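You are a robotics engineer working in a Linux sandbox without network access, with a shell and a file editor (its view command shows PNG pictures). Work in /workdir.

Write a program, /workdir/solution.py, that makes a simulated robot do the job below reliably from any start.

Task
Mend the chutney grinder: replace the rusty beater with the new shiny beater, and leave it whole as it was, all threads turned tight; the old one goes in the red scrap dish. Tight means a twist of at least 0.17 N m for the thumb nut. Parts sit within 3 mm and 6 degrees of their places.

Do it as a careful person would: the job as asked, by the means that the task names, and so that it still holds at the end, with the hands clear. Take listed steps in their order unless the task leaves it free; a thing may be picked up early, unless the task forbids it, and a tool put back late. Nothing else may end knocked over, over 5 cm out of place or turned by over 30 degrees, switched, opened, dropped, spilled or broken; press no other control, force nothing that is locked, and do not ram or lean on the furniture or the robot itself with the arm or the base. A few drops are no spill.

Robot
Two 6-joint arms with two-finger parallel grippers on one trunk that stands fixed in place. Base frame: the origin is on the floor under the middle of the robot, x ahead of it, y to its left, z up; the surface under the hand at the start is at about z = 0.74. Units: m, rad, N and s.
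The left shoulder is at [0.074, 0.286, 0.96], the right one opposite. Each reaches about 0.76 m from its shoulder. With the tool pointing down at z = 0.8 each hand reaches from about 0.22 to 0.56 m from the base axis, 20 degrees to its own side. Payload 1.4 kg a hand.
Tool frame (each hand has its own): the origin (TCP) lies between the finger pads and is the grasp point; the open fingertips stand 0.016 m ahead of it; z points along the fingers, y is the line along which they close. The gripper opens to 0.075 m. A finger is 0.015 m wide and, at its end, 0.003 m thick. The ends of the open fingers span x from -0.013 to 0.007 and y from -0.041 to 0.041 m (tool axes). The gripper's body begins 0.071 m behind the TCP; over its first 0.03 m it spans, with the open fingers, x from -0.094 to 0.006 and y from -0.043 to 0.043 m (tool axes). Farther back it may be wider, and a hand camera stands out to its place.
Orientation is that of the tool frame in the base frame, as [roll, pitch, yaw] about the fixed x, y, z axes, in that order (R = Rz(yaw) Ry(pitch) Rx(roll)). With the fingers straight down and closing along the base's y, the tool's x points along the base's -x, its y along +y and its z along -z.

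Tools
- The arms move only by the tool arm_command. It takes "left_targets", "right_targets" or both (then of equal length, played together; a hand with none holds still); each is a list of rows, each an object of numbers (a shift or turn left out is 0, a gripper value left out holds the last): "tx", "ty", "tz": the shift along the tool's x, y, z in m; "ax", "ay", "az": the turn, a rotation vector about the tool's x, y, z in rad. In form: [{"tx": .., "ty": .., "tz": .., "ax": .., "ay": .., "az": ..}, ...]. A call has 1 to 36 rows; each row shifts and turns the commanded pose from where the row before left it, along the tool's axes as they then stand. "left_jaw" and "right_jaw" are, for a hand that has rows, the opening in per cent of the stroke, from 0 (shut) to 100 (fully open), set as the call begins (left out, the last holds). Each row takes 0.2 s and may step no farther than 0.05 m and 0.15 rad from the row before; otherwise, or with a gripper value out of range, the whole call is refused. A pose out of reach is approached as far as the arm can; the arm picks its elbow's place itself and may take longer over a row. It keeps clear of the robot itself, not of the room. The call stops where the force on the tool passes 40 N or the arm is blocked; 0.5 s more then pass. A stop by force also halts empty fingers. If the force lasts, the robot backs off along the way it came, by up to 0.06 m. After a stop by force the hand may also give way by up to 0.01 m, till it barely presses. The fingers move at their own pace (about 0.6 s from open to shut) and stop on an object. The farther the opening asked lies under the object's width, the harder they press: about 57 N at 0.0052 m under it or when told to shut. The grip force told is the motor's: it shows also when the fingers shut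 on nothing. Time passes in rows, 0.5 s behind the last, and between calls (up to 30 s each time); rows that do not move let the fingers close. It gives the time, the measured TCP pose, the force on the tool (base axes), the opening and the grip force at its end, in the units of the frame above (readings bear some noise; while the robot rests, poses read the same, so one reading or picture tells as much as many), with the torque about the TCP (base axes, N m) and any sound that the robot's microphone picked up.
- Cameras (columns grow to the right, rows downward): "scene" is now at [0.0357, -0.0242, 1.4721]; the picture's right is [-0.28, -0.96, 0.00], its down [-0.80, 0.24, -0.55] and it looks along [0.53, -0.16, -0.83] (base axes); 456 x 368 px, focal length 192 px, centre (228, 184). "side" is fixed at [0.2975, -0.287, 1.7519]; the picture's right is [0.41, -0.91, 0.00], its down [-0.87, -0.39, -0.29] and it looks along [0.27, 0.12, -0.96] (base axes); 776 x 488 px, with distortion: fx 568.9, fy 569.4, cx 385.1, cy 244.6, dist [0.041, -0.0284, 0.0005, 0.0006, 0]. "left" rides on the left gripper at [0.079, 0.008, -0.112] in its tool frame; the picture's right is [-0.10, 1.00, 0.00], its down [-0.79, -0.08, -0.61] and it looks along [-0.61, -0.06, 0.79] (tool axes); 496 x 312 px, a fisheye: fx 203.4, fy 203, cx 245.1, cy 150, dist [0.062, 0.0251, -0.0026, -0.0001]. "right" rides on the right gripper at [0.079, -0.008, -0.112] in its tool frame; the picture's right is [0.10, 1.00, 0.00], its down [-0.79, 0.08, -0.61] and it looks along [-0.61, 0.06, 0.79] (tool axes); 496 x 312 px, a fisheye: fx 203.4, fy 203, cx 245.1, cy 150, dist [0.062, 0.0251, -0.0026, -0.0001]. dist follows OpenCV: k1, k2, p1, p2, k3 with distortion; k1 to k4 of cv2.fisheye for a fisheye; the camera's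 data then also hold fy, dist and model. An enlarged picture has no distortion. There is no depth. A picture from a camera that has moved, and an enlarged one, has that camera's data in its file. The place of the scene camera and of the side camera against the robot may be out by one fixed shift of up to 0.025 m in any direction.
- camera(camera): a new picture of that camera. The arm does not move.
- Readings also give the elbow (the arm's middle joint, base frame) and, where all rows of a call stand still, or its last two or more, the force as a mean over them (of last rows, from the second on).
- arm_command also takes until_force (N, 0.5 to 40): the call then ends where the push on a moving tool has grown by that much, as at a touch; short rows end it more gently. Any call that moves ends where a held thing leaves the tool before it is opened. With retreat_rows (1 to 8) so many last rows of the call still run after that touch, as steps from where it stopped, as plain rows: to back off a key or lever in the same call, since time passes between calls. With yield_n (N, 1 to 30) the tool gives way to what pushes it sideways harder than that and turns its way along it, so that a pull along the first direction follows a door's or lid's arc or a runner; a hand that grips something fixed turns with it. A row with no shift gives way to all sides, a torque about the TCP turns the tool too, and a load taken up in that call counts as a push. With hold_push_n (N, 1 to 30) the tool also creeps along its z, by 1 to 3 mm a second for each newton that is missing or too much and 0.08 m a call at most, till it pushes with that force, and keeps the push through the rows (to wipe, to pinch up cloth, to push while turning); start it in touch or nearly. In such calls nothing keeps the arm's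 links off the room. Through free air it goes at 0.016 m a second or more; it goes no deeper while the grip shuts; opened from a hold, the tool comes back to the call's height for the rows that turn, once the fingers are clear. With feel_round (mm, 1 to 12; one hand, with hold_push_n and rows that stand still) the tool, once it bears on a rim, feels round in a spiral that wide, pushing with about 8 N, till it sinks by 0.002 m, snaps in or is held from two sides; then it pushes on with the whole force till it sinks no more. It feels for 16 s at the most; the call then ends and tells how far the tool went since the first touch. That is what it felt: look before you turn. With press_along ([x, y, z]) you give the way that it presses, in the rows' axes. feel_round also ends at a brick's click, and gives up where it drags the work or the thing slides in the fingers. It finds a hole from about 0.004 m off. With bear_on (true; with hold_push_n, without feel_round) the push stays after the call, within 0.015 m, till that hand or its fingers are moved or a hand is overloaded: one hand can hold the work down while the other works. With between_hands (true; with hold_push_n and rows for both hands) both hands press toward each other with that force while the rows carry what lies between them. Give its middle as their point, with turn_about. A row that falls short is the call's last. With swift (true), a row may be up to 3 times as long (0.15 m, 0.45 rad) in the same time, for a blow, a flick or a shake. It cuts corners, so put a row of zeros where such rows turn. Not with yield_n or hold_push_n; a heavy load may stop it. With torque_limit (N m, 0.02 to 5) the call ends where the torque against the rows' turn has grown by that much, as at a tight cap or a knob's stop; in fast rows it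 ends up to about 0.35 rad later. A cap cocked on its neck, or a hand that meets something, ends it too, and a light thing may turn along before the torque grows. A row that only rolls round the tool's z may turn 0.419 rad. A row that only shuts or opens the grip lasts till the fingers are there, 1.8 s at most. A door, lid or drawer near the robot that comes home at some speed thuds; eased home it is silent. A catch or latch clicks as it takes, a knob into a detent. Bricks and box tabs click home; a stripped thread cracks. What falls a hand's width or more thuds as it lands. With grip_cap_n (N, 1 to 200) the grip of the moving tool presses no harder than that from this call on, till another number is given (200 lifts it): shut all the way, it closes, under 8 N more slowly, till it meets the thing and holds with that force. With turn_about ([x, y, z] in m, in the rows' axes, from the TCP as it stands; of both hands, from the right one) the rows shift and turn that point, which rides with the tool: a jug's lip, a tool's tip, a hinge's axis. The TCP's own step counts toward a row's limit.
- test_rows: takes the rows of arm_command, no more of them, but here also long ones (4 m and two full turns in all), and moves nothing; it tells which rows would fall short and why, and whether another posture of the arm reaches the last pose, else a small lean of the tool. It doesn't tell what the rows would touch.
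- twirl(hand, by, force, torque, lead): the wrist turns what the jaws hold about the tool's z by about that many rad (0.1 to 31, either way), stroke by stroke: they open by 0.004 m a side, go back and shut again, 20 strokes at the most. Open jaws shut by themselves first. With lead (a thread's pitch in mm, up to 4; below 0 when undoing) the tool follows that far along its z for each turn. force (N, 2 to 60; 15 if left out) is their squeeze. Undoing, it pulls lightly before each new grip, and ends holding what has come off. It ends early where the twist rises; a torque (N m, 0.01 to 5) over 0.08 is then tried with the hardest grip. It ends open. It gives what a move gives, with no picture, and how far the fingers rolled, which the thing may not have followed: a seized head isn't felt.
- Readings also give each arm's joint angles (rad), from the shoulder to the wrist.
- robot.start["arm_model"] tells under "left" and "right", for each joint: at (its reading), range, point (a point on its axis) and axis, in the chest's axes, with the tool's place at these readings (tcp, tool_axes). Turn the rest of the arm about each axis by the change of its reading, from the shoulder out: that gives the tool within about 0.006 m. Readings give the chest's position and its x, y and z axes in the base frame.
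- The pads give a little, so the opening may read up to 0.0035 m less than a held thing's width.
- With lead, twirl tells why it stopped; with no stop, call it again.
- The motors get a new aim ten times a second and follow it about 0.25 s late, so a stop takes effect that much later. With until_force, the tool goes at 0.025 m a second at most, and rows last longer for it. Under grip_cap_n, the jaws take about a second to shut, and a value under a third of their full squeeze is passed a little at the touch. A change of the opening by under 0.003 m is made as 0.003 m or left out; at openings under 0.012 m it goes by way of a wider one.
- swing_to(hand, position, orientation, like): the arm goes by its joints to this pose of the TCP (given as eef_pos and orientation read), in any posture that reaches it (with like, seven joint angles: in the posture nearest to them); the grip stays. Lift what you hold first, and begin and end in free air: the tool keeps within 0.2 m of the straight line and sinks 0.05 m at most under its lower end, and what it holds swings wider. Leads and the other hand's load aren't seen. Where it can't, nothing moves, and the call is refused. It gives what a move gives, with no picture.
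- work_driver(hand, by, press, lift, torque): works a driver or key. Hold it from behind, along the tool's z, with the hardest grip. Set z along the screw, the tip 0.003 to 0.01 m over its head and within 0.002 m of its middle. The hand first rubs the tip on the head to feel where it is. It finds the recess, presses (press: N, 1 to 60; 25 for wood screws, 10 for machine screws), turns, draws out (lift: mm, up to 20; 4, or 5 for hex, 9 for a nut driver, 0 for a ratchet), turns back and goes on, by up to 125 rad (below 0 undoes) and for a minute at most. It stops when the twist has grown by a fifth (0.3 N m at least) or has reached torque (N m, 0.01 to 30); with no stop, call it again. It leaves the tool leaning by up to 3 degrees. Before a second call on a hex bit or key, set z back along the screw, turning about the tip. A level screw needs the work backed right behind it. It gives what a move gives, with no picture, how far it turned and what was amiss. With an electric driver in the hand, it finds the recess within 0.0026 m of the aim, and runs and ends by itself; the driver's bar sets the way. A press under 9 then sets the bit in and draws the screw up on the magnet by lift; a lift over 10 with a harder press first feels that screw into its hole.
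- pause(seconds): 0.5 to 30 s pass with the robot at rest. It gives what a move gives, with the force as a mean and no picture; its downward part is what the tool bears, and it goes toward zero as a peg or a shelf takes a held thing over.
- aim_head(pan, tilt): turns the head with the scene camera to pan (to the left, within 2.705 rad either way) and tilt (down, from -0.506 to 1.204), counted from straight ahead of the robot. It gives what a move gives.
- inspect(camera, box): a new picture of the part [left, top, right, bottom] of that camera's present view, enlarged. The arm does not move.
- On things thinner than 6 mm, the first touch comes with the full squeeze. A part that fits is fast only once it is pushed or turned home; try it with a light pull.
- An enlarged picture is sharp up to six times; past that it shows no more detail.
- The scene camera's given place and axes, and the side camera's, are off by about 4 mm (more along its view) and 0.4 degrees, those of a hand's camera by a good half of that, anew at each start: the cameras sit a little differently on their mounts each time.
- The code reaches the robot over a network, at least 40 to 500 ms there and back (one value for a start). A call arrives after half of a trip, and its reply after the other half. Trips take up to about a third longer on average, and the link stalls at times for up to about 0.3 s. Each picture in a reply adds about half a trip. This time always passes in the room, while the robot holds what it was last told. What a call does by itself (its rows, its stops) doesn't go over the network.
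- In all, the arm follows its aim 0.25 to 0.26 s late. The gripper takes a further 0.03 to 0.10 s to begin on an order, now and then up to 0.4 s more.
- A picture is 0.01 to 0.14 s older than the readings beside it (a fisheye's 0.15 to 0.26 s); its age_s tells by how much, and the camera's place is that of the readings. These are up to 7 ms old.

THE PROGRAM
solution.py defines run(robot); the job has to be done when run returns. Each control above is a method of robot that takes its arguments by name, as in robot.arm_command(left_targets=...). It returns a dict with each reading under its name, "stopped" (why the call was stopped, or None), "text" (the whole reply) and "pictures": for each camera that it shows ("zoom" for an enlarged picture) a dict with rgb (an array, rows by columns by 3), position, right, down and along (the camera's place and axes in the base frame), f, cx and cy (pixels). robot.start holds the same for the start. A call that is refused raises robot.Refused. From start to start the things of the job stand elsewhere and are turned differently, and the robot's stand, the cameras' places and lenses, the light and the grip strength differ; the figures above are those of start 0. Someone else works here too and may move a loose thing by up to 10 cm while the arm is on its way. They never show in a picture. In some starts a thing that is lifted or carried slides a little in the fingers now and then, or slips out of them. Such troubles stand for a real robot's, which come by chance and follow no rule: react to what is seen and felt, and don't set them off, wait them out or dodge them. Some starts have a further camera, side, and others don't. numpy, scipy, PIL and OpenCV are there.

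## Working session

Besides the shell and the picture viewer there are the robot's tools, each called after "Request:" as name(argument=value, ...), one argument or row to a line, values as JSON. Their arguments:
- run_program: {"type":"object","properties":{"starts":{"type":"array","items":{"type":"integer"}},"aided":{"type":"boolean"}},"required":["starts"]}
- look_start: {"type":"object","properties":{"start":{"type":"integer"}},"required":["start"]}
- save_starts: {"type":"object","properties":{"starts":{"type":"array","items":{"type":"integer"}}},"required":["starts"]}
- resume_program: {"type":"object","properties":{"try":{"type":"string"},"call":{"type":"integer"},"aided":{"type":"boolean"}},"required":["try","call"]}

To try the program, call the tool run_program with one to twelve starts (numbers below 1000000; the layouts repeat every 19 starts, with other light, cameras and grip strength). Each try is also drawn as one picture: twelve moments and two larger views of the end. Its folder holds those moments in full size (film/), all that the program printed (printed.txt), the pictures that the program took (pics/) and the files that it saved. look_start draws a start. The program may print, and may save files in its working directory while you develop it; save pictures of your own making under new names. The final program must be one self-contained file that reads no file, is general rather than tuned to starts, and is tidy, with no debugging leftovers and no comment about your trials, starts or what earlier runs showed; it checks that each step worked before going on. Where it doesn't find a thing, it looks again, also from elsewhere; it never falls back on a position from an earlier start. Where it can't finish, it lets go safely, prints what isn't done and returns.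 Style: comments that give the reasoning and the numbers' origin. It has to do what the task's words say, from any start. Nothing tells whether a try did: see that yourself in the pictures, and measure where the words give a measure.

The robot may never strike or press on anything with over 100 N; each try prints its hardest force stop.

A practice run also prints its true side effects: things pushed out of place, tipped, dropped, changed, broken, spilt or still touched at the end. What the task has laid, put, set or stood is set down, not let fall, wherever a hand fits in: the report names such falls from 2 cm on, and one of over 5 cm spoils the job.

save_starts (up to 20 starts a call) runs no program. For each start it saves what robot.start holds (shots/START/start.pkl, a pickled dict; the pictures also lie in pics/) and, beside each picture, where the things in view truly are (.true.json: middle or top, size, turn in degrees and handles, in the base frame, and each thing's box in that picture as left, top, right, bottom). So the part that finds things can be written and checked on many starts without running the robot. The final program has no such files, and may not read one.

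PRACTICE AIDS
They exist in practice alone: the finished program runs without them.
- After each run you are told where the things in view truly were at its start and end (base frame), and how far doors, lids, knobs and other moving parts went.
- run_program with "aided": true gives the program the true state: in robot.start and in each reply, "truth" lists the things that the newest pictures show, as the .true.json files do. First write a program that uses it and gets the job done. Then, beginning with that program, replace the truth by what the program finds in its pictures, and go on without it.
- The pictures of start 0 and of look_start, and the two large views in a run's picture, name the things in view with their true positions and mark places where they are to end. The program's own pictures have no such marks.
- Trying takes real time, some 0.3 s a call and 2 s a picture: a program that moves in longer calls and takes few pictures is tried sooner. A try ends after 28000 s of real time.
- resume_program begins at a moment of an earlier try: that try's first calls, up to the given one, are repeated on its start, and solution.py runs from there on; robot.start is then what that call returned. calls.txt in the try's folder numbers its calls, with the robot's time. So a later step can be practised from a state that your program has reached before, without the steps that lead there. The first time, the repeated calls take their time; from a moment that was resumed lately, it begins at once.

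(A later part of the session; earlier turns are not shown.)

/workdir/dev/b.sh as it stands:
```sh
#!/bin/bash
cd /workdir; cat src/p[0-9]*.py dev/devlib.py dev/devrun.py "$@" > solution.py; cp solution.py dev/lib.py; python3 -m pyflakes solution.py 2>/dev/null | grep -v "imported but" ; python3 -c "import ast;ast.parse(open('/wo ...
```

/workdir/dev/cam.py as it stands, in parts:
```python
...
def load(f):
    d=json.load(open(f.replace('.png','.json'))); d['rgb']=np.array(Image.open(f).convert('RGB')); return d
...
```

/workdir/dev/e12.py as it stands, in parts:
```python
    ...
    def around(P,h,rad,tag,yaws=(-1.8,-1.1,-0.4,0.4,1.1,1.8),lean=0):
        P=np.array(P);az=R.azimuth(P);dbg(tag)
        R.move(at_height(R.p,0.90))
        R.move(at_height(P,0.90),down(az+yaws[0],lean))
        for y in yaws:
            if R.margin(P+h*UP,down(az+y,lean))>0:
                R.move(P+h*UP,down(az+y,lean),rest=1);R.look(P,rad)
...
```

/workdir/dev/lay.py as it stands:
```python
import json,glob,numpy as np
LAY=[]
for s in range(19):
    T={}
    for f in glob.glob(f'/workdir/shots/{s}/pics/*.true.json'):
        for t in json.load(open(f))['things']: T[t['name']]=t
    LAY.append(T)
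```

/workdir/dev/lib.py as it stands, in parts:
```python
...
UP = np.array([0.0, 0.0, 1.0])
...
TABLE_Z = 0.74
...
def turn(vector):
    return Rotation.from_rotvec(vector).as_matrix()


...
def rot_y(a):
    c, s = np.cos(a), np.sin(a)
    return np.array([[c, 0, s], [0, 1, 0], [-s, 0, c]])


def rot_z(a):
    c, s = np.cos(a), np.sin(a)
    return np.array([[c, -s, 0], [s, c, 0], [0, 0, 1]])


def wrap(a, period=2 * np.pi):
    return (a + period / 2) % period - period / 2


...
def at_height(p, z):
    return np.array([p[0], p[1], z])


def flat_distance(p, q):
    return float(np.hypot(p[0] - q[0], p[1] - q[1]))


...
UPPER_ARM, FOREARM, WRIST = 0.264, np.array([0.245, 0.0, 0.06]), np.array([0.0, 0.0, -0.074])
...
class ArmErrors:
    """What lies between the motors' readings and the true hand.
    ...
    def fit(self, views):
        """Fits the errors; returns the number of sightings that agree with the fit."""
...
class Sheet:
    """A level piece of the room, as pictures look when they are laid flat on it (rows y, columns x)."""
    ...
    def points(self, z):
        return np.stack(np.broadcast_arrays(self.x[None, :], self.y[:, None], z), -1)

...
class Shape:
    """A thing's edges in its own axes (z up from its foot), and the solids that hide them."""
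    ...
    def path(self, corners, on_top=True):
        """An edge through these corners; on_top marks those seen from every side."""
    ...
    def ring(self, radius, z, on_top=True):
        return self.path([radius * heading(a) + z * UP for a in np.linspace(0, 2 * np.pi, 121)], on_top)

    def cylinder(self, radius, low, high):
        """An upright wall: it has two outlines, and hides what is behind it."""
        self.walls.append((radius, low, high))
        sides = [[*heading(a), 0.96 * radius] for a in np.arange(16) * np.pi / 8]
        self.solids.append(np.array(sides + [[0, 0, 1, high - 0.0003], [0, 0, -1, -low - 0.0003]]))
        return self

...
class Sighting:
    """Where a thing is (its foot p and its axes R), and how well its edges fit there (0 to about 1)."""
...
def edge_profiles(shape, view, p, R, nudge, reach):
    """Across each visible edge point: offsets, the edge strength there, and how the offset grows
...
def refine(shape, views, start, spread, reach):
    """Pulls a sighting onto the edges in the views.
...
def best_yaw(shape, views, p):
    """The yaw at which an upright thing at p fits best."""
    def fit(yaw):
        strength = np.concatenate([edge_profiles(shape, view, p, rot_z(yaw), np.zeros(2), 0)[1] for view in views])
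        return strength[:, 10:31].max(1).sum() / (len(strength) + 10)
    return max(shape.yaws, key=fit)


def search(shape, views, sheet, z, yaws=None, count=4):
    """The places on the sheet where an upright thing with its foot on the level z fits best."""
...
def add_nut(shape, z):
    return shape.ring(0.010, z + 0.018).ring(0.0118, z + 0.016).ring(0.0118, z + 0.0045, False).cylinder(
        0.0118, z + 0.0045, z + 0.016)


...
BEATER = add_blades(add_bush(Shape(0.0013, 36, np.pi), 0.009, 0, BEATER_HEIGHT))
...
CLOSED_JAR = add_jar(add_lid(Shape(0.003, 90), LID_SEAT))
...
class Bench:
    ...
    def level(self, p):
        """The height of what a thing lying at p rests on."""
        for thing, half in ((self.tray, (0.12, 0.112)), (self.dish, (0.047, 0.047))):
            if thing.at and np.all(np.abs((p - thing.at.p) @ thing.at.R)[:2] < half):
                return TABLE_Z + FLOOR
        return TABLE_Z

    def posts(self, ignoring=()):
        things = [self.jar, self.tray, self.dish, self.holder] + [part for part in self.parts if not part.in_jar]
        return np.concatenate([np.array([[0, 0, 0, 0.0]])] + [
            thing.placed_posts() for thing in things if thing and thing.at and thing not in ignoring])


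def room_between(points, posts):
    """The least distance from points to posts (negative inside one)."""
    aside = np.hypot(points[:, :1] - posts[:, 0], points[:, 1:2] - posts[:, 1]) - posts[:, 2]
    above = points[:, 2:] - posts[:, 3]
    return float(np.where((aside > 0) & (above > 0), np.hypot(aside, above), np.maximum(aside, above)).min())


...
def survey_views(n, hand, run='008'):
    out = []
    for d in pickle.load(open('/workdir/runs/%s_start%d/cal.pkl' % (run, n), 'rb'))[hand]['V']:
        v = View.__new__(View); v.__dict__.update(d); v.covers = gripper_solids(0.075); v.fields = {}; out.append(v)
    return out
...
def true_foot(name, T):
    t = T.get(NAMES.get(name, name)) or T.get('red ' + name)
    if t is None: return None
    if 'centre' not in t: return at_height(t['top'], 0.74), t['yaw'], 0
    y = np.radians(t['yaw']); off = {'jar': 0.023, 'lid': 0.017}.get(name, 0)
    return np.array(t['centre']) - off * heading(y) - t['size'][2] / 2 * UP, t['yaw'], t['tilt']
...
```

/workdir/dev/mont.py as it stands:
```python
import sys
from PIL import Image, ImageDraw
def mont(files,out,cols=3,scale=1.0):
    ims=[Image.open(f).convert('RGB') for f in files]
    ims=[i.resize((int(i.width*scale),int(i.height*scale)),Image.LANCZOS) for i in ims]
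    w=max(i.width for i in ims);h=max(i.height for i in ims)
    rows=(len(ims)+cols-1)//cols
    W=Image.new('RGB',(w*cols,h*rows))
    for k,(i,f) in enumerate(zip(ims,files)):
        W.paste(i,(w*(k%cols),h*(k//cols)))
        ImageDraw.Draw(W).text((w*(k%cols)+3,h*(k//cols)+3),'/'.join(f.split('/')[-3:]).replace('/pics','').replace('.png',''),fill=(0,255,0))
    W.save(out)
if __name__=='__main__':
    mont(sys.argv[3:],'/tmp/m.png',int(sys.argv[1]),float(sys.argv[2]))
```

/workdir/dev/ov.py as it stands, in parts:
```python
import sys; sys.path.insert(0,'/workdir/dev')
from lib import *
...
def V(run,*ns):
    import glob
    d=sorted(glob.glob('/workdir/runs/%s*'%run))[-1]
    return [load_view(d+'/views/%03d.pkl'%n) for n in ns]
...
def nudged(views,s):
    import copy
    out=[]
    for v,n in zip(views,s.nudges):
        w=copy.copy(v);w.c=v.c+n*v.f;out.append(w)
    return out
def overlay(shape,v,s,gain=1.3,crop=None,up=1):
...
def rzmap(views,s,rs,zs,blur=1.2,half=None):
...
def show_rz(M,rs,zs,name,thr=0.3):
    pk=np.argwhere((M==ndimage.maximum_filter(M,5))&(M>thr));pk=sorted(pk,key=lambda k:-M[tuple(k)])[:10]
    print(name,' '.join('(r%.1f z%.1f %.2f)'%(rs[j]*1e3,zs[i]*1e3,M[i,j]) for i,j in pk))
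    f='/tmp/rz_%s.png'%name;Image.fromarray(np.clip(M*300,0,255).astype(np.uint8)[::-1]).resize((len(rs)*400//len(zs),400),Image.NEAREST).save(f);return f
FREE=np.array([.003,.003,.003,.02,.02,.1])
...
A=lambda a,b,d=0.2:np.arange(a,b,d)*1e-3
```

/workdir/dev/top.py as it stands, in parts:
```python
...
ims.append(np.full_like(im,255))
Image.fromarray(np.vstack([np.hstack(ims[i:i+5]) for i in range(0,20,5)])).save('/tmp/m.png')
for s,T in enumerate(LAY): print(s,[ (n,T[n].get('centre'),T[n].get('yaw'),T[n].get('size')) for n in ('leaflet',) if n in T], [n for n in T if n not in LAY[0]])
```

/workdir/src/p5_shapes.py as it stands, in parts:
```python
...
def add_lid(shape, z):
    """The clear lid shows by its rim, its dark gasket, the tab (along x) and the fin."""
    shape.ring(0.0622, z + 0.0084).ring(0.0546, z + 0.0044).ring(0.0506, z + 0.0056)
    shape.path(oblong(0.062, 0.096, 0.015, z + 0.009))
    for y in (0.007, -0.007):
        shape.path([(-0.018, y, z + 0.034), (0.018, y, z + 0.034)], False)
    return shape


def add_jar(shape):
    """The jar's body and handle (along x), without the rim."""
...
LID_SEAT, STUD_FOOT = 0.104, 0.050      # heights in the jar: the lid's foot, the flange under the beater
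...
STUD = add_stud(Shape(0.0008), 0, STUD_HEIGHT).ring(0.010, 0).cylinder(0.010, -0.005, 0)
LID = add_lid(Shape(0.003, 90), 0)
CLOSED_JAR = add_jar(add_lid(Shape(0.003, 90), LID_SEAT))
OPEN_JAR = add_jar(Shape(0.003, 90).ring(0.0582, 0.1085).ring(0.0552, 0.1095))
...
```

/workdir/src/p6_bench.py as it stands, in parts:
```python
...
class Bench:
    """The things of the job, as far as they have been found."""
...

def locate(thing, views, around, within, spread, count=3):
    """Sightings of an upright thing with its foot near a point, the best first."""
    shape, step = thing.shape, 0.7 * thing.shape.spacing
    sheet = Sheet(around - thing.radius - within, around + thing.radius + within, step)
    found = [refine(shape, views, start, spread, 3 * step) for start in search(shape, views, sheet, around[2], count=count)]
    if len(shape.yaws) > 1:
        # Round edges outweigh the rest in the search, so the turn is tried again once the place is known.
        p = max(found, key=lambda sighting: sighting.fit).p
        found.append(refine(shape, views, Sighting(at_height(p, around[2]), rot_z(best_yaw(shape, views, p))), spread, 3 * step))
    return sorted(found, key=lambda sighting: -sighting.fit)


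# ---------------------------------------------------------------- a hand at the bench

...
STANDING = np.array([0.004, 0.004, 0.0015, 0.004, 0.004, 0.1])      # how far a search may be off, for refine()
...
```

```bash
cd /workdir && cat src/p2_calib.py
```

```text
# ---------------------------------------------------------------- the arm's own errors

class ArmErrors:
    """What lies between the motors' readings and the true hand.

    The readings are out by a constant angle at each joint, which tilts the hand by several
    degrees, and the camera sits a little off its stated mount. Both show in how the room moves
    through the hand's pictures, so they are fitted to corner points seen from a dozen poses.
    """

    def __init__(self, hand, tool, view):
        self.hand = hand
        p, R = tool
        self.mount = (R.T @ (view.p - p), R.T @ view.R)
        self.x = np.zeros(12)       # six joint offsets, the camera's shift, the camera's turn
        self.shift = np.zeros(3)    # brings the fitted frame back onto the base frame

    def joints_of(self, view):
        R = view.R @ self.mount[1].T
        return inverse(self.hand, view.p - R @ self.mount[0], R)

    def camera_in_tool(self, x=None):
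        x = self.x if x is None else x
        return self.mount[0] + x[6:9], turn(x[9:12]) @ self.mount[1]

    def camera(self, q, x):
        p, R = forward(self.hand, q + x[:6])
        place, axes = self.camera_in_tool(x)
        return p + R @ place + self.shift, R @ axes

    def tool(self, q):
        p, R = forward(self.hand, q + self.x[:6])
        return p + self.shift, R

    def joints_for(self, p, R):
        q = inverse(self.hand, p - self.shift, R)
        return None if q is None else q - self.x[:6]

    def place(self, view):
        """Puts a view of this hand's camera where the camera truly was."""
        if not hasattr(view, "q"):
            view.q = self.joints_of(view)
        view.p, view.R = self.camera(view.q, self.x)
        view.tool = self.tool(view.q)
        return view

    # Expected sizes: the first joint's offset only turns the whole frame and is left alone; the
    # camera's mount is good to about 2.5 mm and 0.25 degrees; the gears' play is near 0.12 degrees.
    SPREAD = np.array([1e-5, 0.015, 0.015, 0.1, 0.1, 0.1] + [0.0025] * 3 + [0.004] * 3)
    PLAY = 0.002

    def fit(self, views):
        """Fits the errors; returns the number of sightings that agree with the fit."""
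        for view in views:
            self.place(view)
        points = [corner_points(view) for view in views]
        pairs = match_points(points)
        if len(pairs) < 200:
            return 0
        rays = np.concatenate([view.bearings(p[0]) for view, p in zip(views, points)])
        owner = np.concatenate([np.full(len(p[0]), i) for i, p in enumerate(points)])
        pairs = pairs[self._fit_pairs(views, rays, owner, pairs)]
        used, track = link_tracks(pairs, owner)
        if len(used) < 200:
            return 0
        agreeing = self._adjust(views, rays[used], owner[used], track)
        # The errors are smallest at the fingertips in the middle of the work space, so the fitted
        # frame is moved to agree with the readings there.
        q = inverse(self.hand, np.array([0.38, 0.15 * SIDE[self.hand], 0.87]), down(-0.4 * SIDE[self.hand]))
        self.shift = forward(self.hand, q)[0] - forward(self.hand, q + self.x[:6])[0]
        for view in views:
            self.place(view)
        return agreeing

    def _fit_pairs(self, views, rays, owner, pairs):
        """First fit: two rays to one point lie in one plane with the line between the cameras."""
        i, j = owner[pairs[:, 0]], owner[pairs[:, 1]]

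        def misfit(offsets):
            poses = [self.camera(view.q, np.r_[0, offsets, np.zeros(6)]) for view in views]
            places, axes = np.array([p for p, _ in poses]), np.array([R for _, R in poses])
            d = np.einsum("nij,nj->ni", axes[owner], rays)
            line = places[j] - places[i]
            line /= np.linalg.norm(line, axis=1, keepdims=True) + 1e-9
            return np.einsum("ni,ni->n", np.cross(d[pairs[:, 0]], d[pairs[:, 1]]), line)

        offsets = np.zeros(5)
        for scale in (0.04, 0.012, 0.004):
            offsets = least_squares(lambda o: np.r_[misfit(o), 0.02 * o / self.SPREAD[1:6]], offsets,
                                    loss="cauchy", f_scale=scale, x_scale=0.01, max_nfev=15).x
        self.x = np.r_[0, offsets, np.zeros(6)]
        return np.abs(misfit(offsets)) < 0.012

    def _adjust(self, views, rays, owner, track):
        """Bundle adjustment of the errors, each picture's play and the points (Gauss-Newton)."""
        n, m = len(views), track.max() + 1
        spread = np.r_[self.SPREAD, np.full(6 * n, self.PLAY)]
        x = np.r_[self.x, np.zeros(6 * n)]
        points = None
        for scale in (0.01, 0.007, 0.005, 0.003, 0.002, 0.002, 0.0015, 0.0015, 0.0015, 0.0015):
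            places, axes, slopes = np.zeros((n, 3)), np.zeros((n, 3, 3)), np.zeros((n, 6, len(x)))
            for i, view in enumerate(views):
                q = view.q + x[12 + 6 * i:18 + 6 * i]
                places[i], axes[i] = self.camera(q, x[:12])
                for k in range(12):
                    p, R = self.camera(q, x[:12] + 1e-6 * np.eye(12)[k])
                    slopes[i, :, k] = np.r_[turn_of(R @ axes[i].T), p - places[i]] / 1e-6
                slopes[i, :, 12 + 6 * i:18 + 6 * i] = slopes[i, :, :6]
            d = np.einsum("nij,nj->ni", axes[owner], rays)
            if points is None:
                across = np.eye(3) - d[:, :, None] * d[:, None, :]
                sums = sum_by(track, np.einsum("nij,nj->ni", across, places[owner]), m)
                points = np.linalg.solve(sum_by(track, across, m) + 1e-9 * np.eye(3), sums[..., None])[..., 0]
            sight = points[track] - places[owner]
            length = np.linalg.norm(sight, axis=1)
            sight /= length[:, None]
            error = np.linalg.norm(sight - d, axis=1)
            weight = 1 / np.sqrt(1 + (error / scale) ** 2) / 0.0015 * (error < 6 * scale) * (length > 0.1)
            by_point = (np.eye(3) - sight[:, :, None] * sight[:, None, :]) / length[:, None, None]
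            by_pose = np.concatenate([np.cross(d[:, None, :], -np.eye(3)), -by_point], 2)
            by_x = by_pose @ slopes[owner] * weight[:, None, None]
            by_point *= weight[:, None, None]
            misfit = (sight - d) * weight[:, None]
            # The points are eliminated first (Schur complement), which leaves a small dense system.
            to_point = by_point.transpose(0, 2, 1)
            inverse_pp = np.linalg.inv(sum_by(track, to_point @ by_point, m) + 4 * np.eye(3))
            mixed = sum_by(track, to_point @ by_x, m)
            pull = sum_by(track, np.einsum("nij,nj->ni", to_point, misfit), m)
            flat, reduced = by_x.reshape(-1, len(x)), (inverse_pp @ mixed).reshape(-1, len(x))
            normal = flat.T @ flat - mixed.reshape(-1, len(x)).T @ reduced + np.diag(spread ** -2.0)
            step = -np.linalg.solve(normal, flat.T @ misfit.ravel() - reduced.T @ pull.ravel() + x / spread ** 2)
            x += step
            points -= np.einsum("nij,nj->ni", inverse_pp, pull + mixed @ step)
        self.x = x[:12]
        self.debug = dict(play=x[12:].reshape(n, 6), sd=np.sqrt(np.diag(np.linalg.inv(normal)))[:12], err=np.median(error), cnt=np.bincount(owner[error < 0.004], minlength=n), points=points)  # DEV
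        return int((error < 0.004).sum())


def sum_by(index, values, count):
    total = np.zeros((count,) + values.shape[1:])
    np.add.at(total, index, values)
    return total


def corner_points(view):
    grey = cv2.cvtColor(view.rgb, cv2.COLOR_RGB2GRAY)
    grey = np.clip(grey * (170 / max(np.percentile(grey, 90), 20)), 0, 255).astype(np.uint8)
    grey = cv2.resize(grey, None, fx=1.5, fy=1.5, interpolation=cv2.INTER_CUBIC)
    sift = cv2.SIFT_create(1500, contrastThreshold=0.015, enable_precise_upscale=True)
    keys, looks = sift.detectAndCompute(grey, None)
    if looks is None:
        return np.zeros((0, 2)), np.zeros((0, 128), np.float32)
    small = np.array([k.size < 14 for k in keys])       # large blobs are placed too vaguely
    pixels = (np.array([k.pt for k in keys]) + 0.5) / 1.5
    return pixels[small], np.sqrt(looks / (looks.sum(1, keepdims=True) + 1e-6))[small]


def match_points(points):
    """Pairs of point numbers (counted through all pictures) that look alike and like no other."""
    first = np.cumsum([0] + [len(p[0]) for p in points])
    pairs = [np.zeros((0, 2), int)]
    for i, (pixels_i, looks_i) in enumerate(points):
        for j, (pixels_j, looks_j) in enumerate(points[:i]):
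            if min(len(pixels_i), len(pixels_j)) < 10:
                continue
            likeness = looks_i @ looks_j.T
            a = np.arange(len(likeness))
            b = likeness.argmax(1)
            good = likeness.argmax(0)[b] == a
            best = likeness[a, b]
            likeness[a, b] = 0
            good &= 1 - best < 0.6 * (1 - likeness.max(1))
            good &= np.linalg.norm(pixels_i - pixels_j[b], axis=1) > 3      # the gripper rides along
            pairs.append(np.stack([first[i] + a[good], first[j] + b[good]], 1))
    return np.concatenate(pairs)


def link_tracks(pairs, owner):
    """Chains pairs into tracks of three or more sightings, at most one from each picture."""
    label = np.arange(len(owner))
    while np.any(label[pairs[:, 0]] != label[pairs[:, 1]]):
        low = label[pairs].min(1)
        np.minimum.at(label, pairs[:, 0], low)
        np.minimum.at(label, pairs[:, 1], low)
    size = np.bincount(label, minlength=len(owner))
    pictures = np.bincount(np.unique(np.stack([label, owner], 1), axis=0)[:, 0], minlength=len(owner))
    used = np.nonzero((size[label] >= 3) & (size[label] == pictures[label]))[0]
    return used, np.unique(label[used], return_inverse=True)[1]
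```

```bash
cd /workdir && cat > /tmp/sub.py <<'E'
def sub(f,a,b,n=1):
    f='/workdir/src/'+f if not f.startswith('/') else f
    s=open(f).read(); assert s.count(a)>=1,(f,a); open(f,'w').write(s.replace(a,b) if n==0 else s.replace(a,b,n))
E
cp /tmp/sub.py dev/sub.py; python3 - <<'E'
import sys; sys.path.insert(0,'/workdir/dev')
from sub import sub
s=open('/workdir/src/p6_bench.py').read()
a=s.index('def locate('); b=s.index('# ---------------------------------------------------------------- a hand at the bench')
new='''def locate(thing, views, around, within, spread):
    """Sightings of an upright thing with its foot near a point, the best first."""
    shape, step = thing.shape, 0.7 * thing.shape.spacing
    sheet = Sheet(around - thing.radius - within, around + thing.radius + within, step)
    found = []

    def best_with(starts, reach):
        found.extend(refine(shape, views, start, spread, reach) for start in starts)
        found.sort(key=lambda sighting: -sighting.fit)
        return found[0]

    best = best_with(search(shape, views, sheet, around[2], count=3), 3 * step)
    # Rings that lie close together can be taken for each other, which puts the thing a little too
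    # near or too far. They also outweigh the edges that tell its turn. So both are tried again.
    ray = (best.p - views[0].p) / (best.p - views[0].p)[2]
    best = best_with([Sighting(best.p + ray * (around[2] + rise - best.p[2]), best.R)
                      for rise in (-1.5 * spread[2], 0, 1.5 * spread[2])], step)
    if len(shape.yaws) > 1:
        best_with([Sighting(best.p, rot_z(best_yaw(shape, views, best.p)))], step)
    return found


'''
open('/workdir/src/p6_bench.py','w').write(s[:a]+new+s[b:])
sub('p5_shapes.py','CLOSED_JAR = add_jar(add_lid(Shape(0.003, 90), LID_SEAT))','CLOSED_JAR = add_jar(add_lid(Shape(0.003, 90), LID_SEAT))')
E
dev/b.sh; cat > /tmp/t2.py <<'E'
import sys; sys.path.insert(0,'/workdir/dev')
from ov import *
b=Bench()
for v in V('036',*range(31,43)):
  for dz in (-0.004,0.003):
    t=time.time()
    S=locate(b.jar,[v],np.array([.38,0.0,.738+dz]),0.03,STANDING*[1,1,2,1,1,1])
    print(v.num,S[0].p,np.degrees([s.yaw for s in S]).round(0),[round(s.fit,2) for s in S],'%.1fs'%(time.time()-t))
E
python3 /tmp/t2.py
```

```text
31 [0.3874 0.0002 0.7314] [ -76.  -29.  -28.  -29.  -28. -125. -125.] [0.52, 0.44, 0.43, 0.43, 0.43, 0.43, 0.39] 2.0s
31 [ 0.3854 -0.0058  0.7385] [ -73.   79.   80.   80.   83. -119. -133.] [0.62, 0.44, 0.42, 0.41, 0.41, 0.39, 0.37] 1.9s
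32 [ 0.3874 -0.0038  0.7381] [-72. -72. -72. -72. -72. -59. -16.] [0.62, 0.62, 0.62, 0.55, 0.54, 0.46, 0.4] 2.0s
32 [ 0.3855 -0.0064  0.739 ] [ -72.  -72.  -72.  -72.  -72. -133. -150.] [0.65, 0.65, 0.64, 0.64, 0.64, 0.4, 0.39] 2.0s
33 [ 0.3885 -0.002   0.7322] [ -77.   54.   53.   59.   54. -126.   34.] [0.52, 0.43, 0.43, 0.43, 0.42, 0.42, 0.42] 1.9s
33 [ 0.387  -0.0074  0.7386] [ -71.   -2.   -5.   -4.   17.   -3. -133.] [0.64, 0.46, 0.43, 0.42, 0.41, 0.41, 0.41] 1.9s
34 [ 0.3889 -0.0008  0.7324] [ -68.   -6.   -5.   -5.   -9. -152. -127.] [0.51, 0.42, 0.42, 0.42, 0.41, 0.36, 0.35] 1.9s
34 [ 0.3889 -0.0008  0.7325] [ -68.  -25.  -23.  -10.  -24. -128.  -25.] [0.51, 0.42, 0.42, 0.42, 0.42, 0.38, 0.34] 2.1s
35 [ 0.3839 -0.0099  0.735 ] [-67. -67. -67. -67. -67. -60. -72.] [0.47, 0.47, 0.46, 0.46, 0.46, 0.46, 0.45] 1.9s
35 [ 0.3893 -0.0011  0.7335] [ -72.  -72.  -72.  -72.  -72.  -56. -157.] [0.54, 0.54, 0.54, 0.53, 0.52, 0.51, 0.42] 1.8s
36 [ 0.3837 -0.0017  0.734 ] [ -70.  137.  136.  136.  137. -126. -146.] [0.49, 0.46, 0.45, 0.44, 0.44, 0.42, 0.4] 1.9s
36 [ 0.3868 -0.0069  0.7389] [ -71.   15.   20.   18.   18. -132. -118.] [0.64, 0.46, 0.43, 0.42, 0.41, 0.41, 0.39] 1.9s
37 [ 0.3896 -0.0015  0.732 ] [ -69.   61.   61.   60.   56. -125. -146.] [0.51, 0.44, 0.44, 0.43, 0.43, 0.33, 0.33] 1.8s
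37 [ 0.3896 -0.0015  0.7319] [ -69.   61.   58.   56.  -32. -127.   57.] [0.51, 0.45, 0.44, 0.44, 0.42, 0.41, 0.34] 1.7s
38 [ 0.3923 -0.0026  0.7323] [-74. -74. -74. -74. -88. -69. -60.] [0.54, 0.54, 0.53, 0.53, 0.52, 0.5, 0.45] 1.8s
38 [ 0.3869 -0.0065  0.7386] [-72. -57. -57. -57. -57. -73. -72.] [0.62, 0.51, 0.51, 0.51, 0.51, 0.5, 0.5] 1.9s
39 [ 0.389 -0.002  0.732] [ -69.   52.   52.   57.   51. -127. -147.] [0.54, 0.44, 0.43, 0.43, 0.43, 0.42, 0.41] 1.9s
39 [ 0.3873 -0.0074  0.7384] [ -71. -133. -133. -135. -132.   -7. -132.] [0.64, 0.52, 0.52, 0.52, 0.48, 0.43, 0.39] 1.9s
40 [ 0.3776 -0.0169  0.7288] [ -69.  -68.  -71.  -71.  -80. -152.  -72.] [0.48, 0.47, 0.47, 0.46, 0.44, 0.44, 0.39] 2.0s
40 [ 0.3768 -0.0201  0.7404] [-75. -75. -75. -75. -77. -85. 112.] [0.43, 0.43, 0.43, 0.42, 0.41, 0.37, 0.36] 1.9s
41 [ 0.3882 -0.0075  0.7378] [-74. -74. -74. -74. -74. -72.  78.] [0.55, 0.55, 0.55, 0.54, 0.54, 0.49, 0.44] 1.8s
41 [ 0.3882 -0.0076  0.7381] [-74. -74. -74. -74. -74.  80. -63.] [0.55, 0.55, 0.55, 0.55, 0.55, 0.5, 0.48] 1.8s
42 [ 0.3882 -0.0044  0.7386] [ -73.  -73.  -75.  -74.  -75.  -23. -133.] [0.64, 0.64, 0.53, 0.53, 0.51, 0.42, 0.41] 1.9s
42 [ 0.388  -0.0047  0.7388] [ -73.  -73.  -73.  -73.  -73.  -71. -124.] [0.65, 0.64, 0.64, 0.64, 0.64, 0.52, 0.42] 2.1s
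```

```bash
cd /workdir && cat > /tmp/t3.py <<'E'
import sys; sys.path.insert(0,'/workdir/dev')
from ov import *
vs=V('036',31,32,35,38,42,41,33)
s=refine(CLOSED_JAR,vs,Sighting((.3873,-.0058,.7385),rot_z(np.radians(-72))),FREE,0.002)
print(s.p,np.degrees([s.yaw,s.tilt]),s.fit)
vs=nudged(vs,s)
rs,zs=A(40,76,0.25),A(0,135,0.25)
M=rzmap(vs,s,rs,zs)
show_rz(M[zs>0.095],rs,zs[zs>0.095],'top',0.25); show_rz(M[zs<0.095],rs,zs[zs<0.095],'low',0.15)
# per-ring support in each view
for name,sh in dict(r62=Shape(0.003).ring(0.0622,0.1124),r54=Shape(0.003).ring(0.0546,0.1084),r50=Shape(0.003).ring(0.0506,0.1096),base=Shape(0.003).ring(0.0695,0.004,False).cylinder(0.0695,0.002,0.008).cylinder(0.055,0.06,0.104),nut=add_nut(Shape(0.002),0.078),r57=Shape(0.003).ring(0.0577,0.110),r60=Shape(0.003).ring(0.0607,0.1075)).items():
    print(name,[round(float(edge_profiles(sh,v,s.p,s.R,np.zeros(2),0)[1][:,15:26].max(1).mean()),2) for v in vs])
v=vs[3]
mont([overlay(None,v,s,gain=1.5,crop=(0.14,0.11)),overlay(CLOSED_JAR,v,s,gain=1.5,crop=(0.14,0.11)),'/tmp/rz_top.png'],'/tmp/m.png',3,1.0)
E
python3 /tmp/t3.py
```

```text
[ 0.386  -0.0069  0.7382] [-72.3103   0.9813] 0.6156127205590405
top (r57.5 z109.2 0.85) (r62.2 z112.8 0.72) (r61.0 z105.8 0.69) (r59.3 z108.5 0.68) (r50.2 z110.2 0.65) (r54.5 z114.0 0.59) (r59.8 z116.2 0.58) (r52.8 z116.2 0.53) (r51.3 z117.2 0.52) (r50.5 z103.3 0.48)
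low (r41.8 z51.0 0.54) (r46.2 z59.0 0.52) (r43.3 z48.0 0.49) (r70.0 z6.0 0.49) (r40.0 z57.0 0.46) (r45.0 z55.5 0.46) (r42.0 z43.5 0.42) (r48.0 z40.2 0.42) (r52.2 z88.8 0.42) (r69.5 z0.0 0.41)
r62 [0.93, 0.92, 0.97, 0.95, 0.92, 0.55, 0.91]
r54 [0.35, 0.36, 0.39, 0.39, 0.43, 0.7, 0.43]
r50 [0.76, 0.82, 0.82, 0.81, 0.78, 0.41, 0.79]
base [0.58, 0.51, 0.49, 0.45, 0.58, 0.57, 0.53]
nut [0.57, 0.51, 0.54, 0.56, 0.49, 0.27, 0.61]
r57 [0.78, 0.86, 0.86, 0.85, 0.86, 0.71, 0.8]
r60 [0.7, 0.8, 0.69, 0.7, 0.73, 0.44, 0.74]
```

View /tmp/m.png

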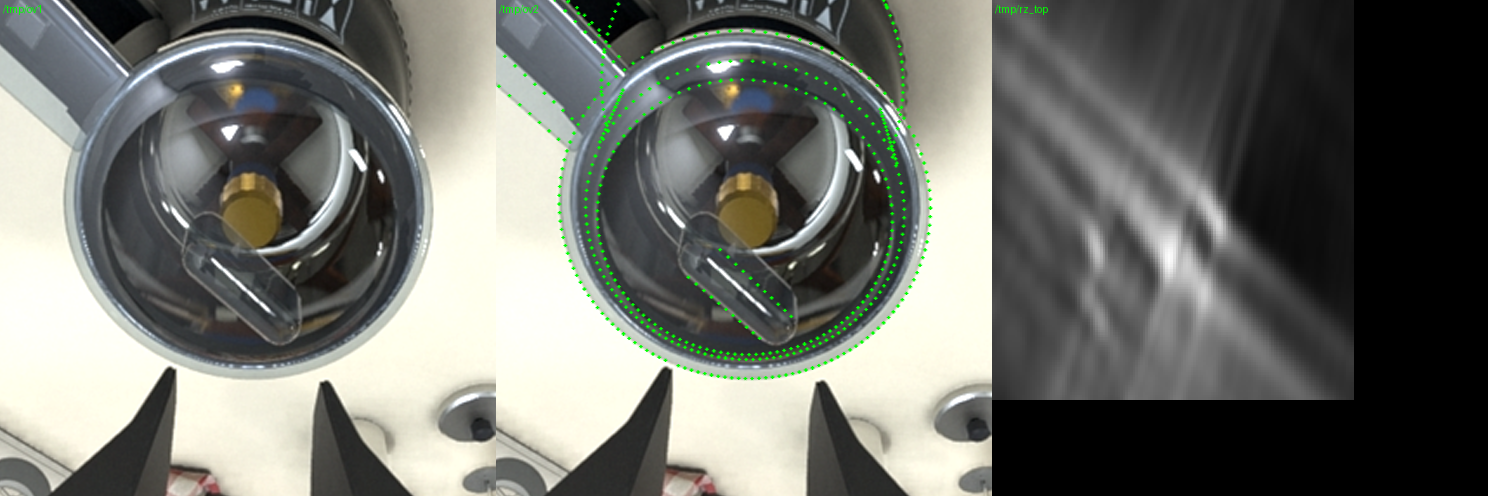

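```bash
cd /workdir && python3 - <<'E'
import sys; sys.path.insert(0,'/workdir/dev')
from sub import sub
sub('p5_shapes.py','''    """The clear lid shows by its rim, its dark gasket, the tab (along x) and the fin."""
    shape.ring(0.0622, z + 0.0084).ring(0.0546, z + 0.0044).ring(0.0506, z + 0.0056)
''','''    """The clear lid shows by its rim, the inside of its dark gasket, the tab (along x) and the fin."""
    shape.ring(0.0622, z + 0.0084).ring(0.0506, z + 0.0056)
''')
sub('p5_shapes.py','LID = add_lid(Shape(0.003, 90), 0)','LID = add_lid(Shape(0.003, 90), 0).ring(0.0546, 0.0044)')
sub('p5_shapes.py','CLOSED_JAR = add_jar(add_lid(Shape(0.003, 90), LID_SEAT))','CLOSED_JAR = add_jar(add_lid(Shape(0.003, 90), LID_SEAT)).ring(0.0575, 0.109)')
sub('p6_bench.py','''    ray = (best.p - views[0].p) / (best.p - views[0].p)[2]
    best = best_with([Sighting(best.p + ray * (around[2] + rise - best.p[2]), best.R)
                      for rise in (-1.5 * spread[2], 0, 1.5 * spread[2])], step)
    if len(shape.yaws) > 1:
        best_with([Sighting(best.p, rot_z(best_yaw(shape, views, best.p)))], step)
''','''    if len(shape.yaws) > 1:
        best = best_with([Sighting(best.p, rot_z(best_yaw(shape, views, best.p)))], step)
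    ray = best.p + np.median(shape.points[:, 2]) * UP - views[0].p
    best_with([Sighting(best.p + ray / ray[2] * (around[2] + rise - best.p[2]), best.R)
               for rise in (-1.5 * spread[2], 0, 1.5 * spread[2])], step)
''')
E
dev/b.sh;python3 /tmp/t2.py
```

```text
31 [ 0.3851 -0.0058  0.7388] [ -71.  -71.  -71.  -26. -126. -132.  -71.] [0.75, 0.75, 0.75, 0.61, 0.6, 0.6, 0.57] 1.7s
31 [ 0.3851 -0.0059  0.7388] [ -71.  -71.  -71.  -71. -126. -137.   -6.] [0.75, 0.75, 0.75, 0.75, 0.6, 0.6, 0.59] 1.7s
32 [ 0.3852 -0.0061  0.7392] [-72. -72. -72. -74. -57. -72. -15.] [0.77, 0.77, 0.76, 0.71, 0.64, 0.58, 0.58] 1.7s
32 [ 0.3852 -0.0061  0.7393] [-72. -72. -72. -72. -72. -57. -17.] [0.77, 0.77, 0.77, 0.76, 0.76, 0.64, 0.58] 1.7s
33 [ 0.3866 -0.0076  0.7391] [ -71.  -71.  -71.  -24. -142. -132.  -71.] [0.75, 0.75, 0.75, 0.62, 0.6, 0.6, 0.56] 1.7s
33 [ 0.3866 -0.0076  0.7391] [ -71.  -71.  -71.  -71. -125.   -3.   20.] [0.75, 0.75, 0.75, 0.75, 0.6, 0.59, 0.59] 1.7s
34 [ 0.3861 -0.0066  0.7392] [ -72.  -72.  -71.   49. -133.  -23.  -71.] [0.77, 0.77, 0.76, 0.62, 0.61, 0.6, 0.57] 1.8s
34 [ 0.3861 -0.0066  0.7392] [ -72.  -72.  -72.  -71.   49. -129. -140.] [0.77, 0.77, 0.77, 0.77, 0.62, 0.62, 0.62] 1.8s
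35 [ 0.3881 -0.0048  0.7381] [-72. -72. -72. -72. -85. -57. -73.] [0.75, 0.74, 0.74, 0.74, 0.71, 0.63, 0.55] 1.8s
35 [ 0.3881 -0.0048  0.7381] [-72. -72. -72. -72. -90. -72. -57.] [0.74, 0.74, 0.74, 0.74, 0.7, 0.69, 0.62] 1.6s
36 [ 0.3865 -0.0071  0.7394] [ -71.  -71.  -71.  -25. -135. -146.  -71.] [0.75, 0.74, 0.74, 0.62, 0.61, 0.6, 0.57] 1.7s
36 [ 0.3865 -0.0071  0.7394] [ -71.  -71.  -71.  -71. -135. -123.   21.] [0.75, 0.75, 0.75, 0.74, 0.61, 0.6, 0.58] 1.8s
37 [ 0.3862 -0.0069  0.7392] [ -72.  -72.  -72.  -83. -154. -132.  -71.] [0.78, 0.78, 0.77, 0.73, 0.61, 0.61, 0.56] 1.8s
37 [ 0.3862 -0.0069  0.7392] [ -72.  -72.  -72.  -72. -160. -132.  -12.] [0.78, 0.78, 0.77, 0.77, 0.62, 0.61, 0.6] 1.8s
38 [ 0.3876 -0.0048  0.7382] [-72. -72. -72. -72. -82. -58. -74.] [0.75, 0.75, 0.74, 0.74, 0.71, 0.62, 0.55] 1.8s
38 [ 0.3862 -0.0063  0.7389] [-72. -72. -72. -72. -72. -91. -56.] [0.75, 0.75, 0.75, 0.74, 0.74, 0.7, 0.61] 1.7s
39 [ 0.387  -0.0077  0.7389] [ -71.  -71.  -71.  -24. -133. -147.  -71.] [0.75, 0.75, 0.74, 0.61, 0.61, 0.6, 0.57] 1.6s
39 [ 0.387  -0.0077  0.739 ] [ -71.  -71.  -71.  -71. -124. -135.   14.] [0.75, 0.75, 0.75, 0.74, 0.61, 0.6, 0.58] 1.7s
40 [ 0.3775 -0.0166  0.7283] [-68. -68. -80. -66. -72. 107. -69.] [0.52, 0.5, 0.46, 0.46, 0.44, 0.43, 0.41] 1.7s
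40 [ 0.3737 -0.0239  0.7335] [-70. -71.  84. -87. -59. -69. -71.] [0.43, 0.42, 0.41, 0.4, 0.39, 0.37, 0.28] 1.6s
41 [ 0.3884 -0.0078  0.7376] [ 42.  41.  42.  43. -75. -63. -84.] [0.65, 0.65, 0.65, 0.64, 0.62, 0.57, 0.56] 1.6s
41 [ 0.3884 -0.0077  0.7375] [ 42.  42.  42.  43. -75. -63. -84.] [0.65, 0.65, 0.65, 0.64, 0.62, 0.57, 0.57] 1.6s
42 [ 0.3878 -0.0047  0.739 ] [ -73.  -73.  -73.  -73. -124. -140.  -73.] [0.74, 0.74, 0.74, 0.74, 0.6, 0.6, 0.55] 1.6s
42 [ 0.3878 -0.0047  0.739 ] [ -73.  -73.  -73.  -73.  -73. -118. -124.] [0.74, 0.74, 0.74, 0.74, 0.74, 0.61, 0.61] 1.6s
```

```bash
cd /workdir && cat > /tmp/t4.py <<'E'
import sys; sys.path.insert(0,'/workdir/dev')
from ov import *
from lay import LAY
for n in map(int,sys.argv[1:]):
    vs=survey_views(n,'right'); b=Bench(); out=[]; t0=time.time()
    for th in (b.jar,b.tray,b.dish):
        S=locate(th,vs,np.array([0.55,-0.15,TABLE_Z]),0.25,[0.005]*3+[0.002,0.002,0.1]); th.at=S[0]
        t=true_foot(th.name,LAY[n]); per={'jar':2*np.pi}.get(th.name,np.pi/2)
        out.append('%s %s y%.0f %.2f'%(th.name[-4:],((S[0].p-t[0])*1e3).round(1),np.degrees(wrap(S[0].yaw-np.radians(t[1]),per)),S[0].fit))
    z=b.tray.at.p[2]+0.0027
    for th in (b.jar,b.tray,b.dish): th.at.p[2]=TABLE_Z
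    b.tray.at.R=rot_z(wrap(b.tray.at.yaw,np.pi/2))
    G=search(BEATER,vs,Sheet((0.4,b.tray.at.p[1]-0.12),(0.85,0.2),0.002),z,count=200)
    G=[g for g in G if b.level(g.p)==TABLE_Z and room_between(g.p[None],b.posts())>0.025]
    t=true_foot('shiny beater',LAY[n])
    d=[flat_distance(g.p,t[0]) for g in G]
    print(n,*out,'rank',[i for i,x in enumerate(d) if x<0.02][:1],[round(float(g.fit),2) for g in G[:4]],'%.0fs'%(time.time()-t0),flush=True)
E
(python3 /tmp/t4.py 0 1 2 3 4 5 6 7 8 9 > /tmp/a.txt &  python3 /tmp/t4.py 10 11 12 13 14 15 16 17 18 > /tmp/b.txt; wait); cat /tmp/a.txt /tmp/b.txt
```

```text
0 jar [-3.1 -5.4  2.3] y-1 0.66 tray [ 2.7 -8.2 -3.9] y1 0.98 dish [ 4.6 -4.7 -8.1] y-1 0.89 rank [0] [0.17, 0.15, 0.11, 0.1] 18sTraceback (most recent call last):
  File "/tmp/t4.py", line 5, in <module>
    vs=survey_views(n,'right'); b=Bench(); out=[]; t0=time.time()
  File "/workdir/dev/lib.py", line 1782, in survey_views
    for d in pickle.load(open('/workdir/runs/%s_start%d/cal.pkl' % (run, n), 'rb'))[hand]['V']:
                         ~~~~^^^^^^^^^^^^^^^^^^^^^^^^^^^^^^^^^^^^^^^^^^^^^^^^^^^^^
FileNotFoundError: [Errno 2] No such file or directory: '/workdir/runs/008_start10/cal.pkl'
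Traceback (most recent call last):
  File "/tmp/t4.py", line 5, in <module>
    vs=survey_views(n,'right'); b=Bench(); out=[]; t0=time.time()
  File "/workdir/dev/lib.py", line 1782, in survey_views
    for d in pickle.load(open('/workdir/runs/%s_start%d/cal.pkl' % (run, n), 'rb'))[hand]['V']:
                         ~~~~^^^^^^^^^^^^^^^^^^^^^^^^^^^^^^^^^^^^^^^^^^^^^^^^^^^^^
FileNotFoundError: [Errno 2] No such file or directory: '/workdir/runs/008_start1/cal.pkl'
```

```bash
cd /workdir && ls runs/*/cal.pkl; sed -i "s/'\/workdir\/runs\/%s_start%d\/cal.pkl' % (run, n)/sorted(__import__('glob').glob('\/workdir\/runs\/*_start%d\/cal.pkl' % n))[-1]/" dev/devlib.py; dev/b.sh; du -sh runs
```

```text
runs/008_start0/cal.pkl
runs/008_start13/cal.pkl
runs/008_start16/cal.pkl
runs/008_start18/cal.pkl
runs/008_start4/cal.pkl
runs/008_start5/cal.pkl
609M	runs
```

```bash
cd /workdir && (python3 /tmp/t4.py 4 5 13 > /tmp/a.txt &  python3 /tmp/t4.py 16 18 > /tmp/b.txt; wait); cat /tmp/a.txt /tmp/b.txt; df -h /workdir | tail -1
```

```text
4 jar [-2.  -3.6  1.6] y-1 0.65 tray [-0.8 -4.1 -3.4] y0 1.02 dish [-1.6 -1.5 -8.2] y-0 0.85 rank [0] [0.21, 0.2, 0.1, 0.1] 32s
5 jar [ -2.3 -10.4   3.8] y-1 0.64 tray [  2.9 -11.7  -2.8] y1 1.00 dish [ 7.3 -8.3 -9.6] y1 0.93 rank [0] [0.25, 0.21, 0.11, 0.1] 28s
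13 jar [-1.1 -0.3  3.3] y-1 0.62 tray [-1.  -2.4 -2.7] y0 0.98 dish [ 3.2 -1.4 -9.4] y-0 0.87 rank [0] [0.23, 0.19, 0.1, 0.1] 17s
16 jar [-1.2  5.8  1.1] y-2 0.65 tray [-4.5  4.2 -5.3] y-1 0.99 dish [  0.8  -1.7 -10.5] y-1 0.92 rank [0] [0.27, 0.2, 0.1, 0.09] 32s
18 jar [-3.8 -2.   0.9] y-0 0.65 tray [ 1.6 -1.  -5.7] y0 1.02 dish [ -0.3   1.1 -10. ] y1 0.83 rank [0] [0.17, 0.12, 0.12, 0.12] 31s
/dev/vda        252G  2.2G   80G   3% /
```

```bash
cd /workdir && cat > /tmp/t5.py <<'E'
import sys; sys.path.insert(0,'/workdir/dev')
from ov import *
from lay import LAY
for k in ('brass tray','scrap dish','chutney jar','chutney jar lid'): print(LAY[5][k])
for n in (0,4,5,13,16,18):
    vs=survey_views(n,'right'); b=Bench()
    out=[]
    for th in (b.tray,b.jar):
        t=true_foot(th.name,LAY[n])
        S=locate(th,vs,at_height(t[0],.74),0.02,[0.005]*3+[0.002,0.002,0.1])[0]
        s=refine(th.shape,vs,S,[.005]*3+[.05,.05,.1],0.003)
        out.append('%s %s n %s %.2f'%(th.name,((s.p-t[0])*1e3).round(1),np.degrees(s.R[:2,2]).round(2),s.fit))
        if th is b.jar:
            base=Shape(0.003).ring(0.0695,0.004,False).cylinder(0.0695,0.002,0.008).cylinder(0.055,0.06,0.104)
            s2=refine(base,vs,S,[.005]*3+[.002,.002,.001],0.004); out.append('base %s %.2f'%(((s2.p-t[0])*1e3).round(1),s2.fit))
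    print(n,*out)
E
python3 /tmp/t5.py
```

```text
{'name': 'brass tray', 'centre': [0.398, -0.333, 0.748], 'size': [0.235, 0.25, 0.016], 'yaw': -90.0, 'tilt': 0, 'foot_top_z': [0.74, 0.756], 'box': [43, 96, 146, 188]}
{'name': 'scrap dish', 'top': [0.612, -0.295, 0.744], 'size': [0.093, 0.093], 'yaw': -92.0}
{'name': 'chutney jar', 'centre': [0.395, -0.019, 0.795], 'size': [0.186, 0.14, 0.111], 'yaw': -72.0, 'tilt': 0, 'foot_top_z': [0.74, 0.851], 'handles': [[0.42, -0.098, 0.817]], 'box': [156, 94, 245, 183]}
{'name': 'chutney jar lid', 'centre': [0.393, -0.013, 0.864], 'size': [0.158, 0.124, 0.04], 'yaw': -72.0, 'tilt': 0, 'foot_top_z': [0.844, 0.884], 'handles': [[0.388, 0.003, 0.873]], 'box': [168, 128, 239, 185]}
0 tray [ 2.5 -7.8 -3.1] n [ 1.18 -0.08] 1.00 jar [-4.5 -5.7  2.3] n [1.82 0.45] 0.66 base [-4.1 -6.   0.4] 0.75
4 tray [-0.8 -4.  -2.6] n [ 1.12 -0.24] 1.03 jar [-3.2 -3.8  1.2] n [1.48 0.03] 0.65 base [-2.6 -3.3 -0.9] 0.74
5 tray [  2.8 -11.6  -1.9] n [ 1.17 -0.24] 1.01 jar [ -3.3 -10.7   3.6] n [1.42 0.34] 0.64 base [ -3.3 -10.6   1.8] 0.73
13 tray [-1.  -2.3 -1.6] n [ 1.17 -0.34] 0.98 jar [-1.9 -0.3  3.1] n [ 1.08 -0.03] 0.62 base [-2.2 -1.1  3.4] 0.69
16 tray [-4.6  4.2 -4.9] n [ 0.47 -0.33] 0.99 jar [-2.1  5.6  0.9] n [1.22 0.23] 0.65 base [-2.1  5.2  0.5] 0.77
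18 tray [ 0.9 -0.9 -4.7] n [ 1.28 -0.14] 1.02 jar [-5.3 -1.6  0.6] n [ 1.71 -0.51] 0.65 base [-3.   0.9 -3.8] 0.76
```

```bash
cd /workdir && cat > /tmp/t6.py <<'E'
import sys; sys.path.insert(0,'/workdir/dev')
from ov import *
import lib, glob, inspect, textwrap
from lay import LAY
def arms_of(q):
    a=q[1]; f=q[1]+q[2]-np.pi/2; w=f+q[3]-np.pi/2
    xe=UPPER_ARM*np.sin(a); xf=(rot_y(f)@FOREARM)[0]; xw=(rot_y(w)@np.array([0,0,-0.12]))[0]
    # torques ~ masses: upper 1.2, fore 1.0, hand 1.3
    t3=1.3*xw; t2=1.0*xf*.5+1.3*(xf+xw); t1=1.2*xe*.5+2.3*xe+t2
    return 9.8*np.array([t1,t2,t3])
src=textwrap.dedent(inspect.getsource(ArmErrors._adjust)).replace('12','15')
G=dict(lib.__dict__); exec(src,G)
class E2(ArmErrors):
    SPREAD=np.r_[ArmErrors.SPREAD,[0.01]*3]
    def camera(self,q,x):
        if len(x)==15: q=q+np.r_[0,x[12:]*arms_of(q),0,0]
        return super().camera(q,x[:12])
    def _adjust(self,*a):
        self.x=np.r_[self.x,0,0,0]; return G['_adjust'](self,*a)
for n in map(int,sys.argv[1:]):
  D=pickle.load(open(glob.glob('/workdir/runs/008_start%d/cal.pkl'%n)[0],'rb'))
  for h in ('right','left'):
    for C in (ArmErrors,E2):
        vs=survey_views(n,h); e=C.__new__(C); e.__dict__.update(D[h]['E']); e.x=np.zeros(12); e.shift=np.zeros(3)
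        k=e.fit(vs); o=''
        if h=='right':
            b=Bench(); th=b.tray; t=true_foot(th.name,LAY[n]); S=locate(th,vs,at_height(t[0],.74),0.03,[0.005]*3+[0.02,0.02,0.1])[0]
            o='tray %s n %s'%(((S.p-t[0])*1e3).round(1),np.degrees(S.R[:2,2]).round(2))
        print(n,h[0],k,np.degrees(e.x[1:6]).round(2),(e.x[12:]*1e3).round(2),'play',(e.debug['play'].std(0)*1e3).round(1),'err %.2f'%(e.debug['err']*1e3),o,flush=True)
E
(python3 /tmp/t6.py 0 4 5 > /tmp/a.txt &  python3 /tmp/t6.py 13 16 18 > /tmp/b.txt; wait); cat /tmp/a.txt /tmp/b.txt
```

```text
0 r 2343 [ 0.91 -0.56 -2.34 -1.35  0.22] [] play [1.2 1.1 1.1 1.  1.9 1. ] err 0.64 tray [ 2.5 -7.9 -3.2] n [ 1.18 -0.06]
13 r 2646 [ 0.7  -0.13 -0.07  0.76 -0.47] [] play [1.3 1.3 1.1 0.8 1.6 0.9] err 0.62 tray [-1.  -2.4 -1.7] n [ 1.11 -0.31]Traceback (most recent call last):
  File "/tmp/t6.py", line 25, in <module>
    k=e.fit(vs); o=''
  File "/workdir/dev/lib.py", line 249, in fit
    agreeing = self._adjust(views, rays[used], owner[used], track)
  File "/tmp/t6.py", line 19, in _adjust
    self.x=np.r_[self.x,0,0,0]; return G['_adjust'](self,*a)
                                       ~~~~~~~~~~~~^^^^^^^^^
  File "<string>", line 10, in _adjust
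ValueError: operands could not be broadcast together with shapes (6,) (3,) 
Traceback (most recent call last):
  File "/tmp/t6.py", line 25, in <module>
    k=e.fit(vs); o=''
  File "/workdir/dev/lib.py", line 249, in fit
    agreeing = self._adjust(views, rays[used], owner[used], track)
  File "/tmp/t6.py", line 19, in _adjust
    self.x=np.r_[self.x,0,0,0]; return G['_adjust'](self,*a)
                                       ~~~~~~~~~~~~^^^^^^^^^
  File "<string>", line 10, in _adjust
ValueError: operands could not be broadcast together with shapes (6,) (3,) 
```

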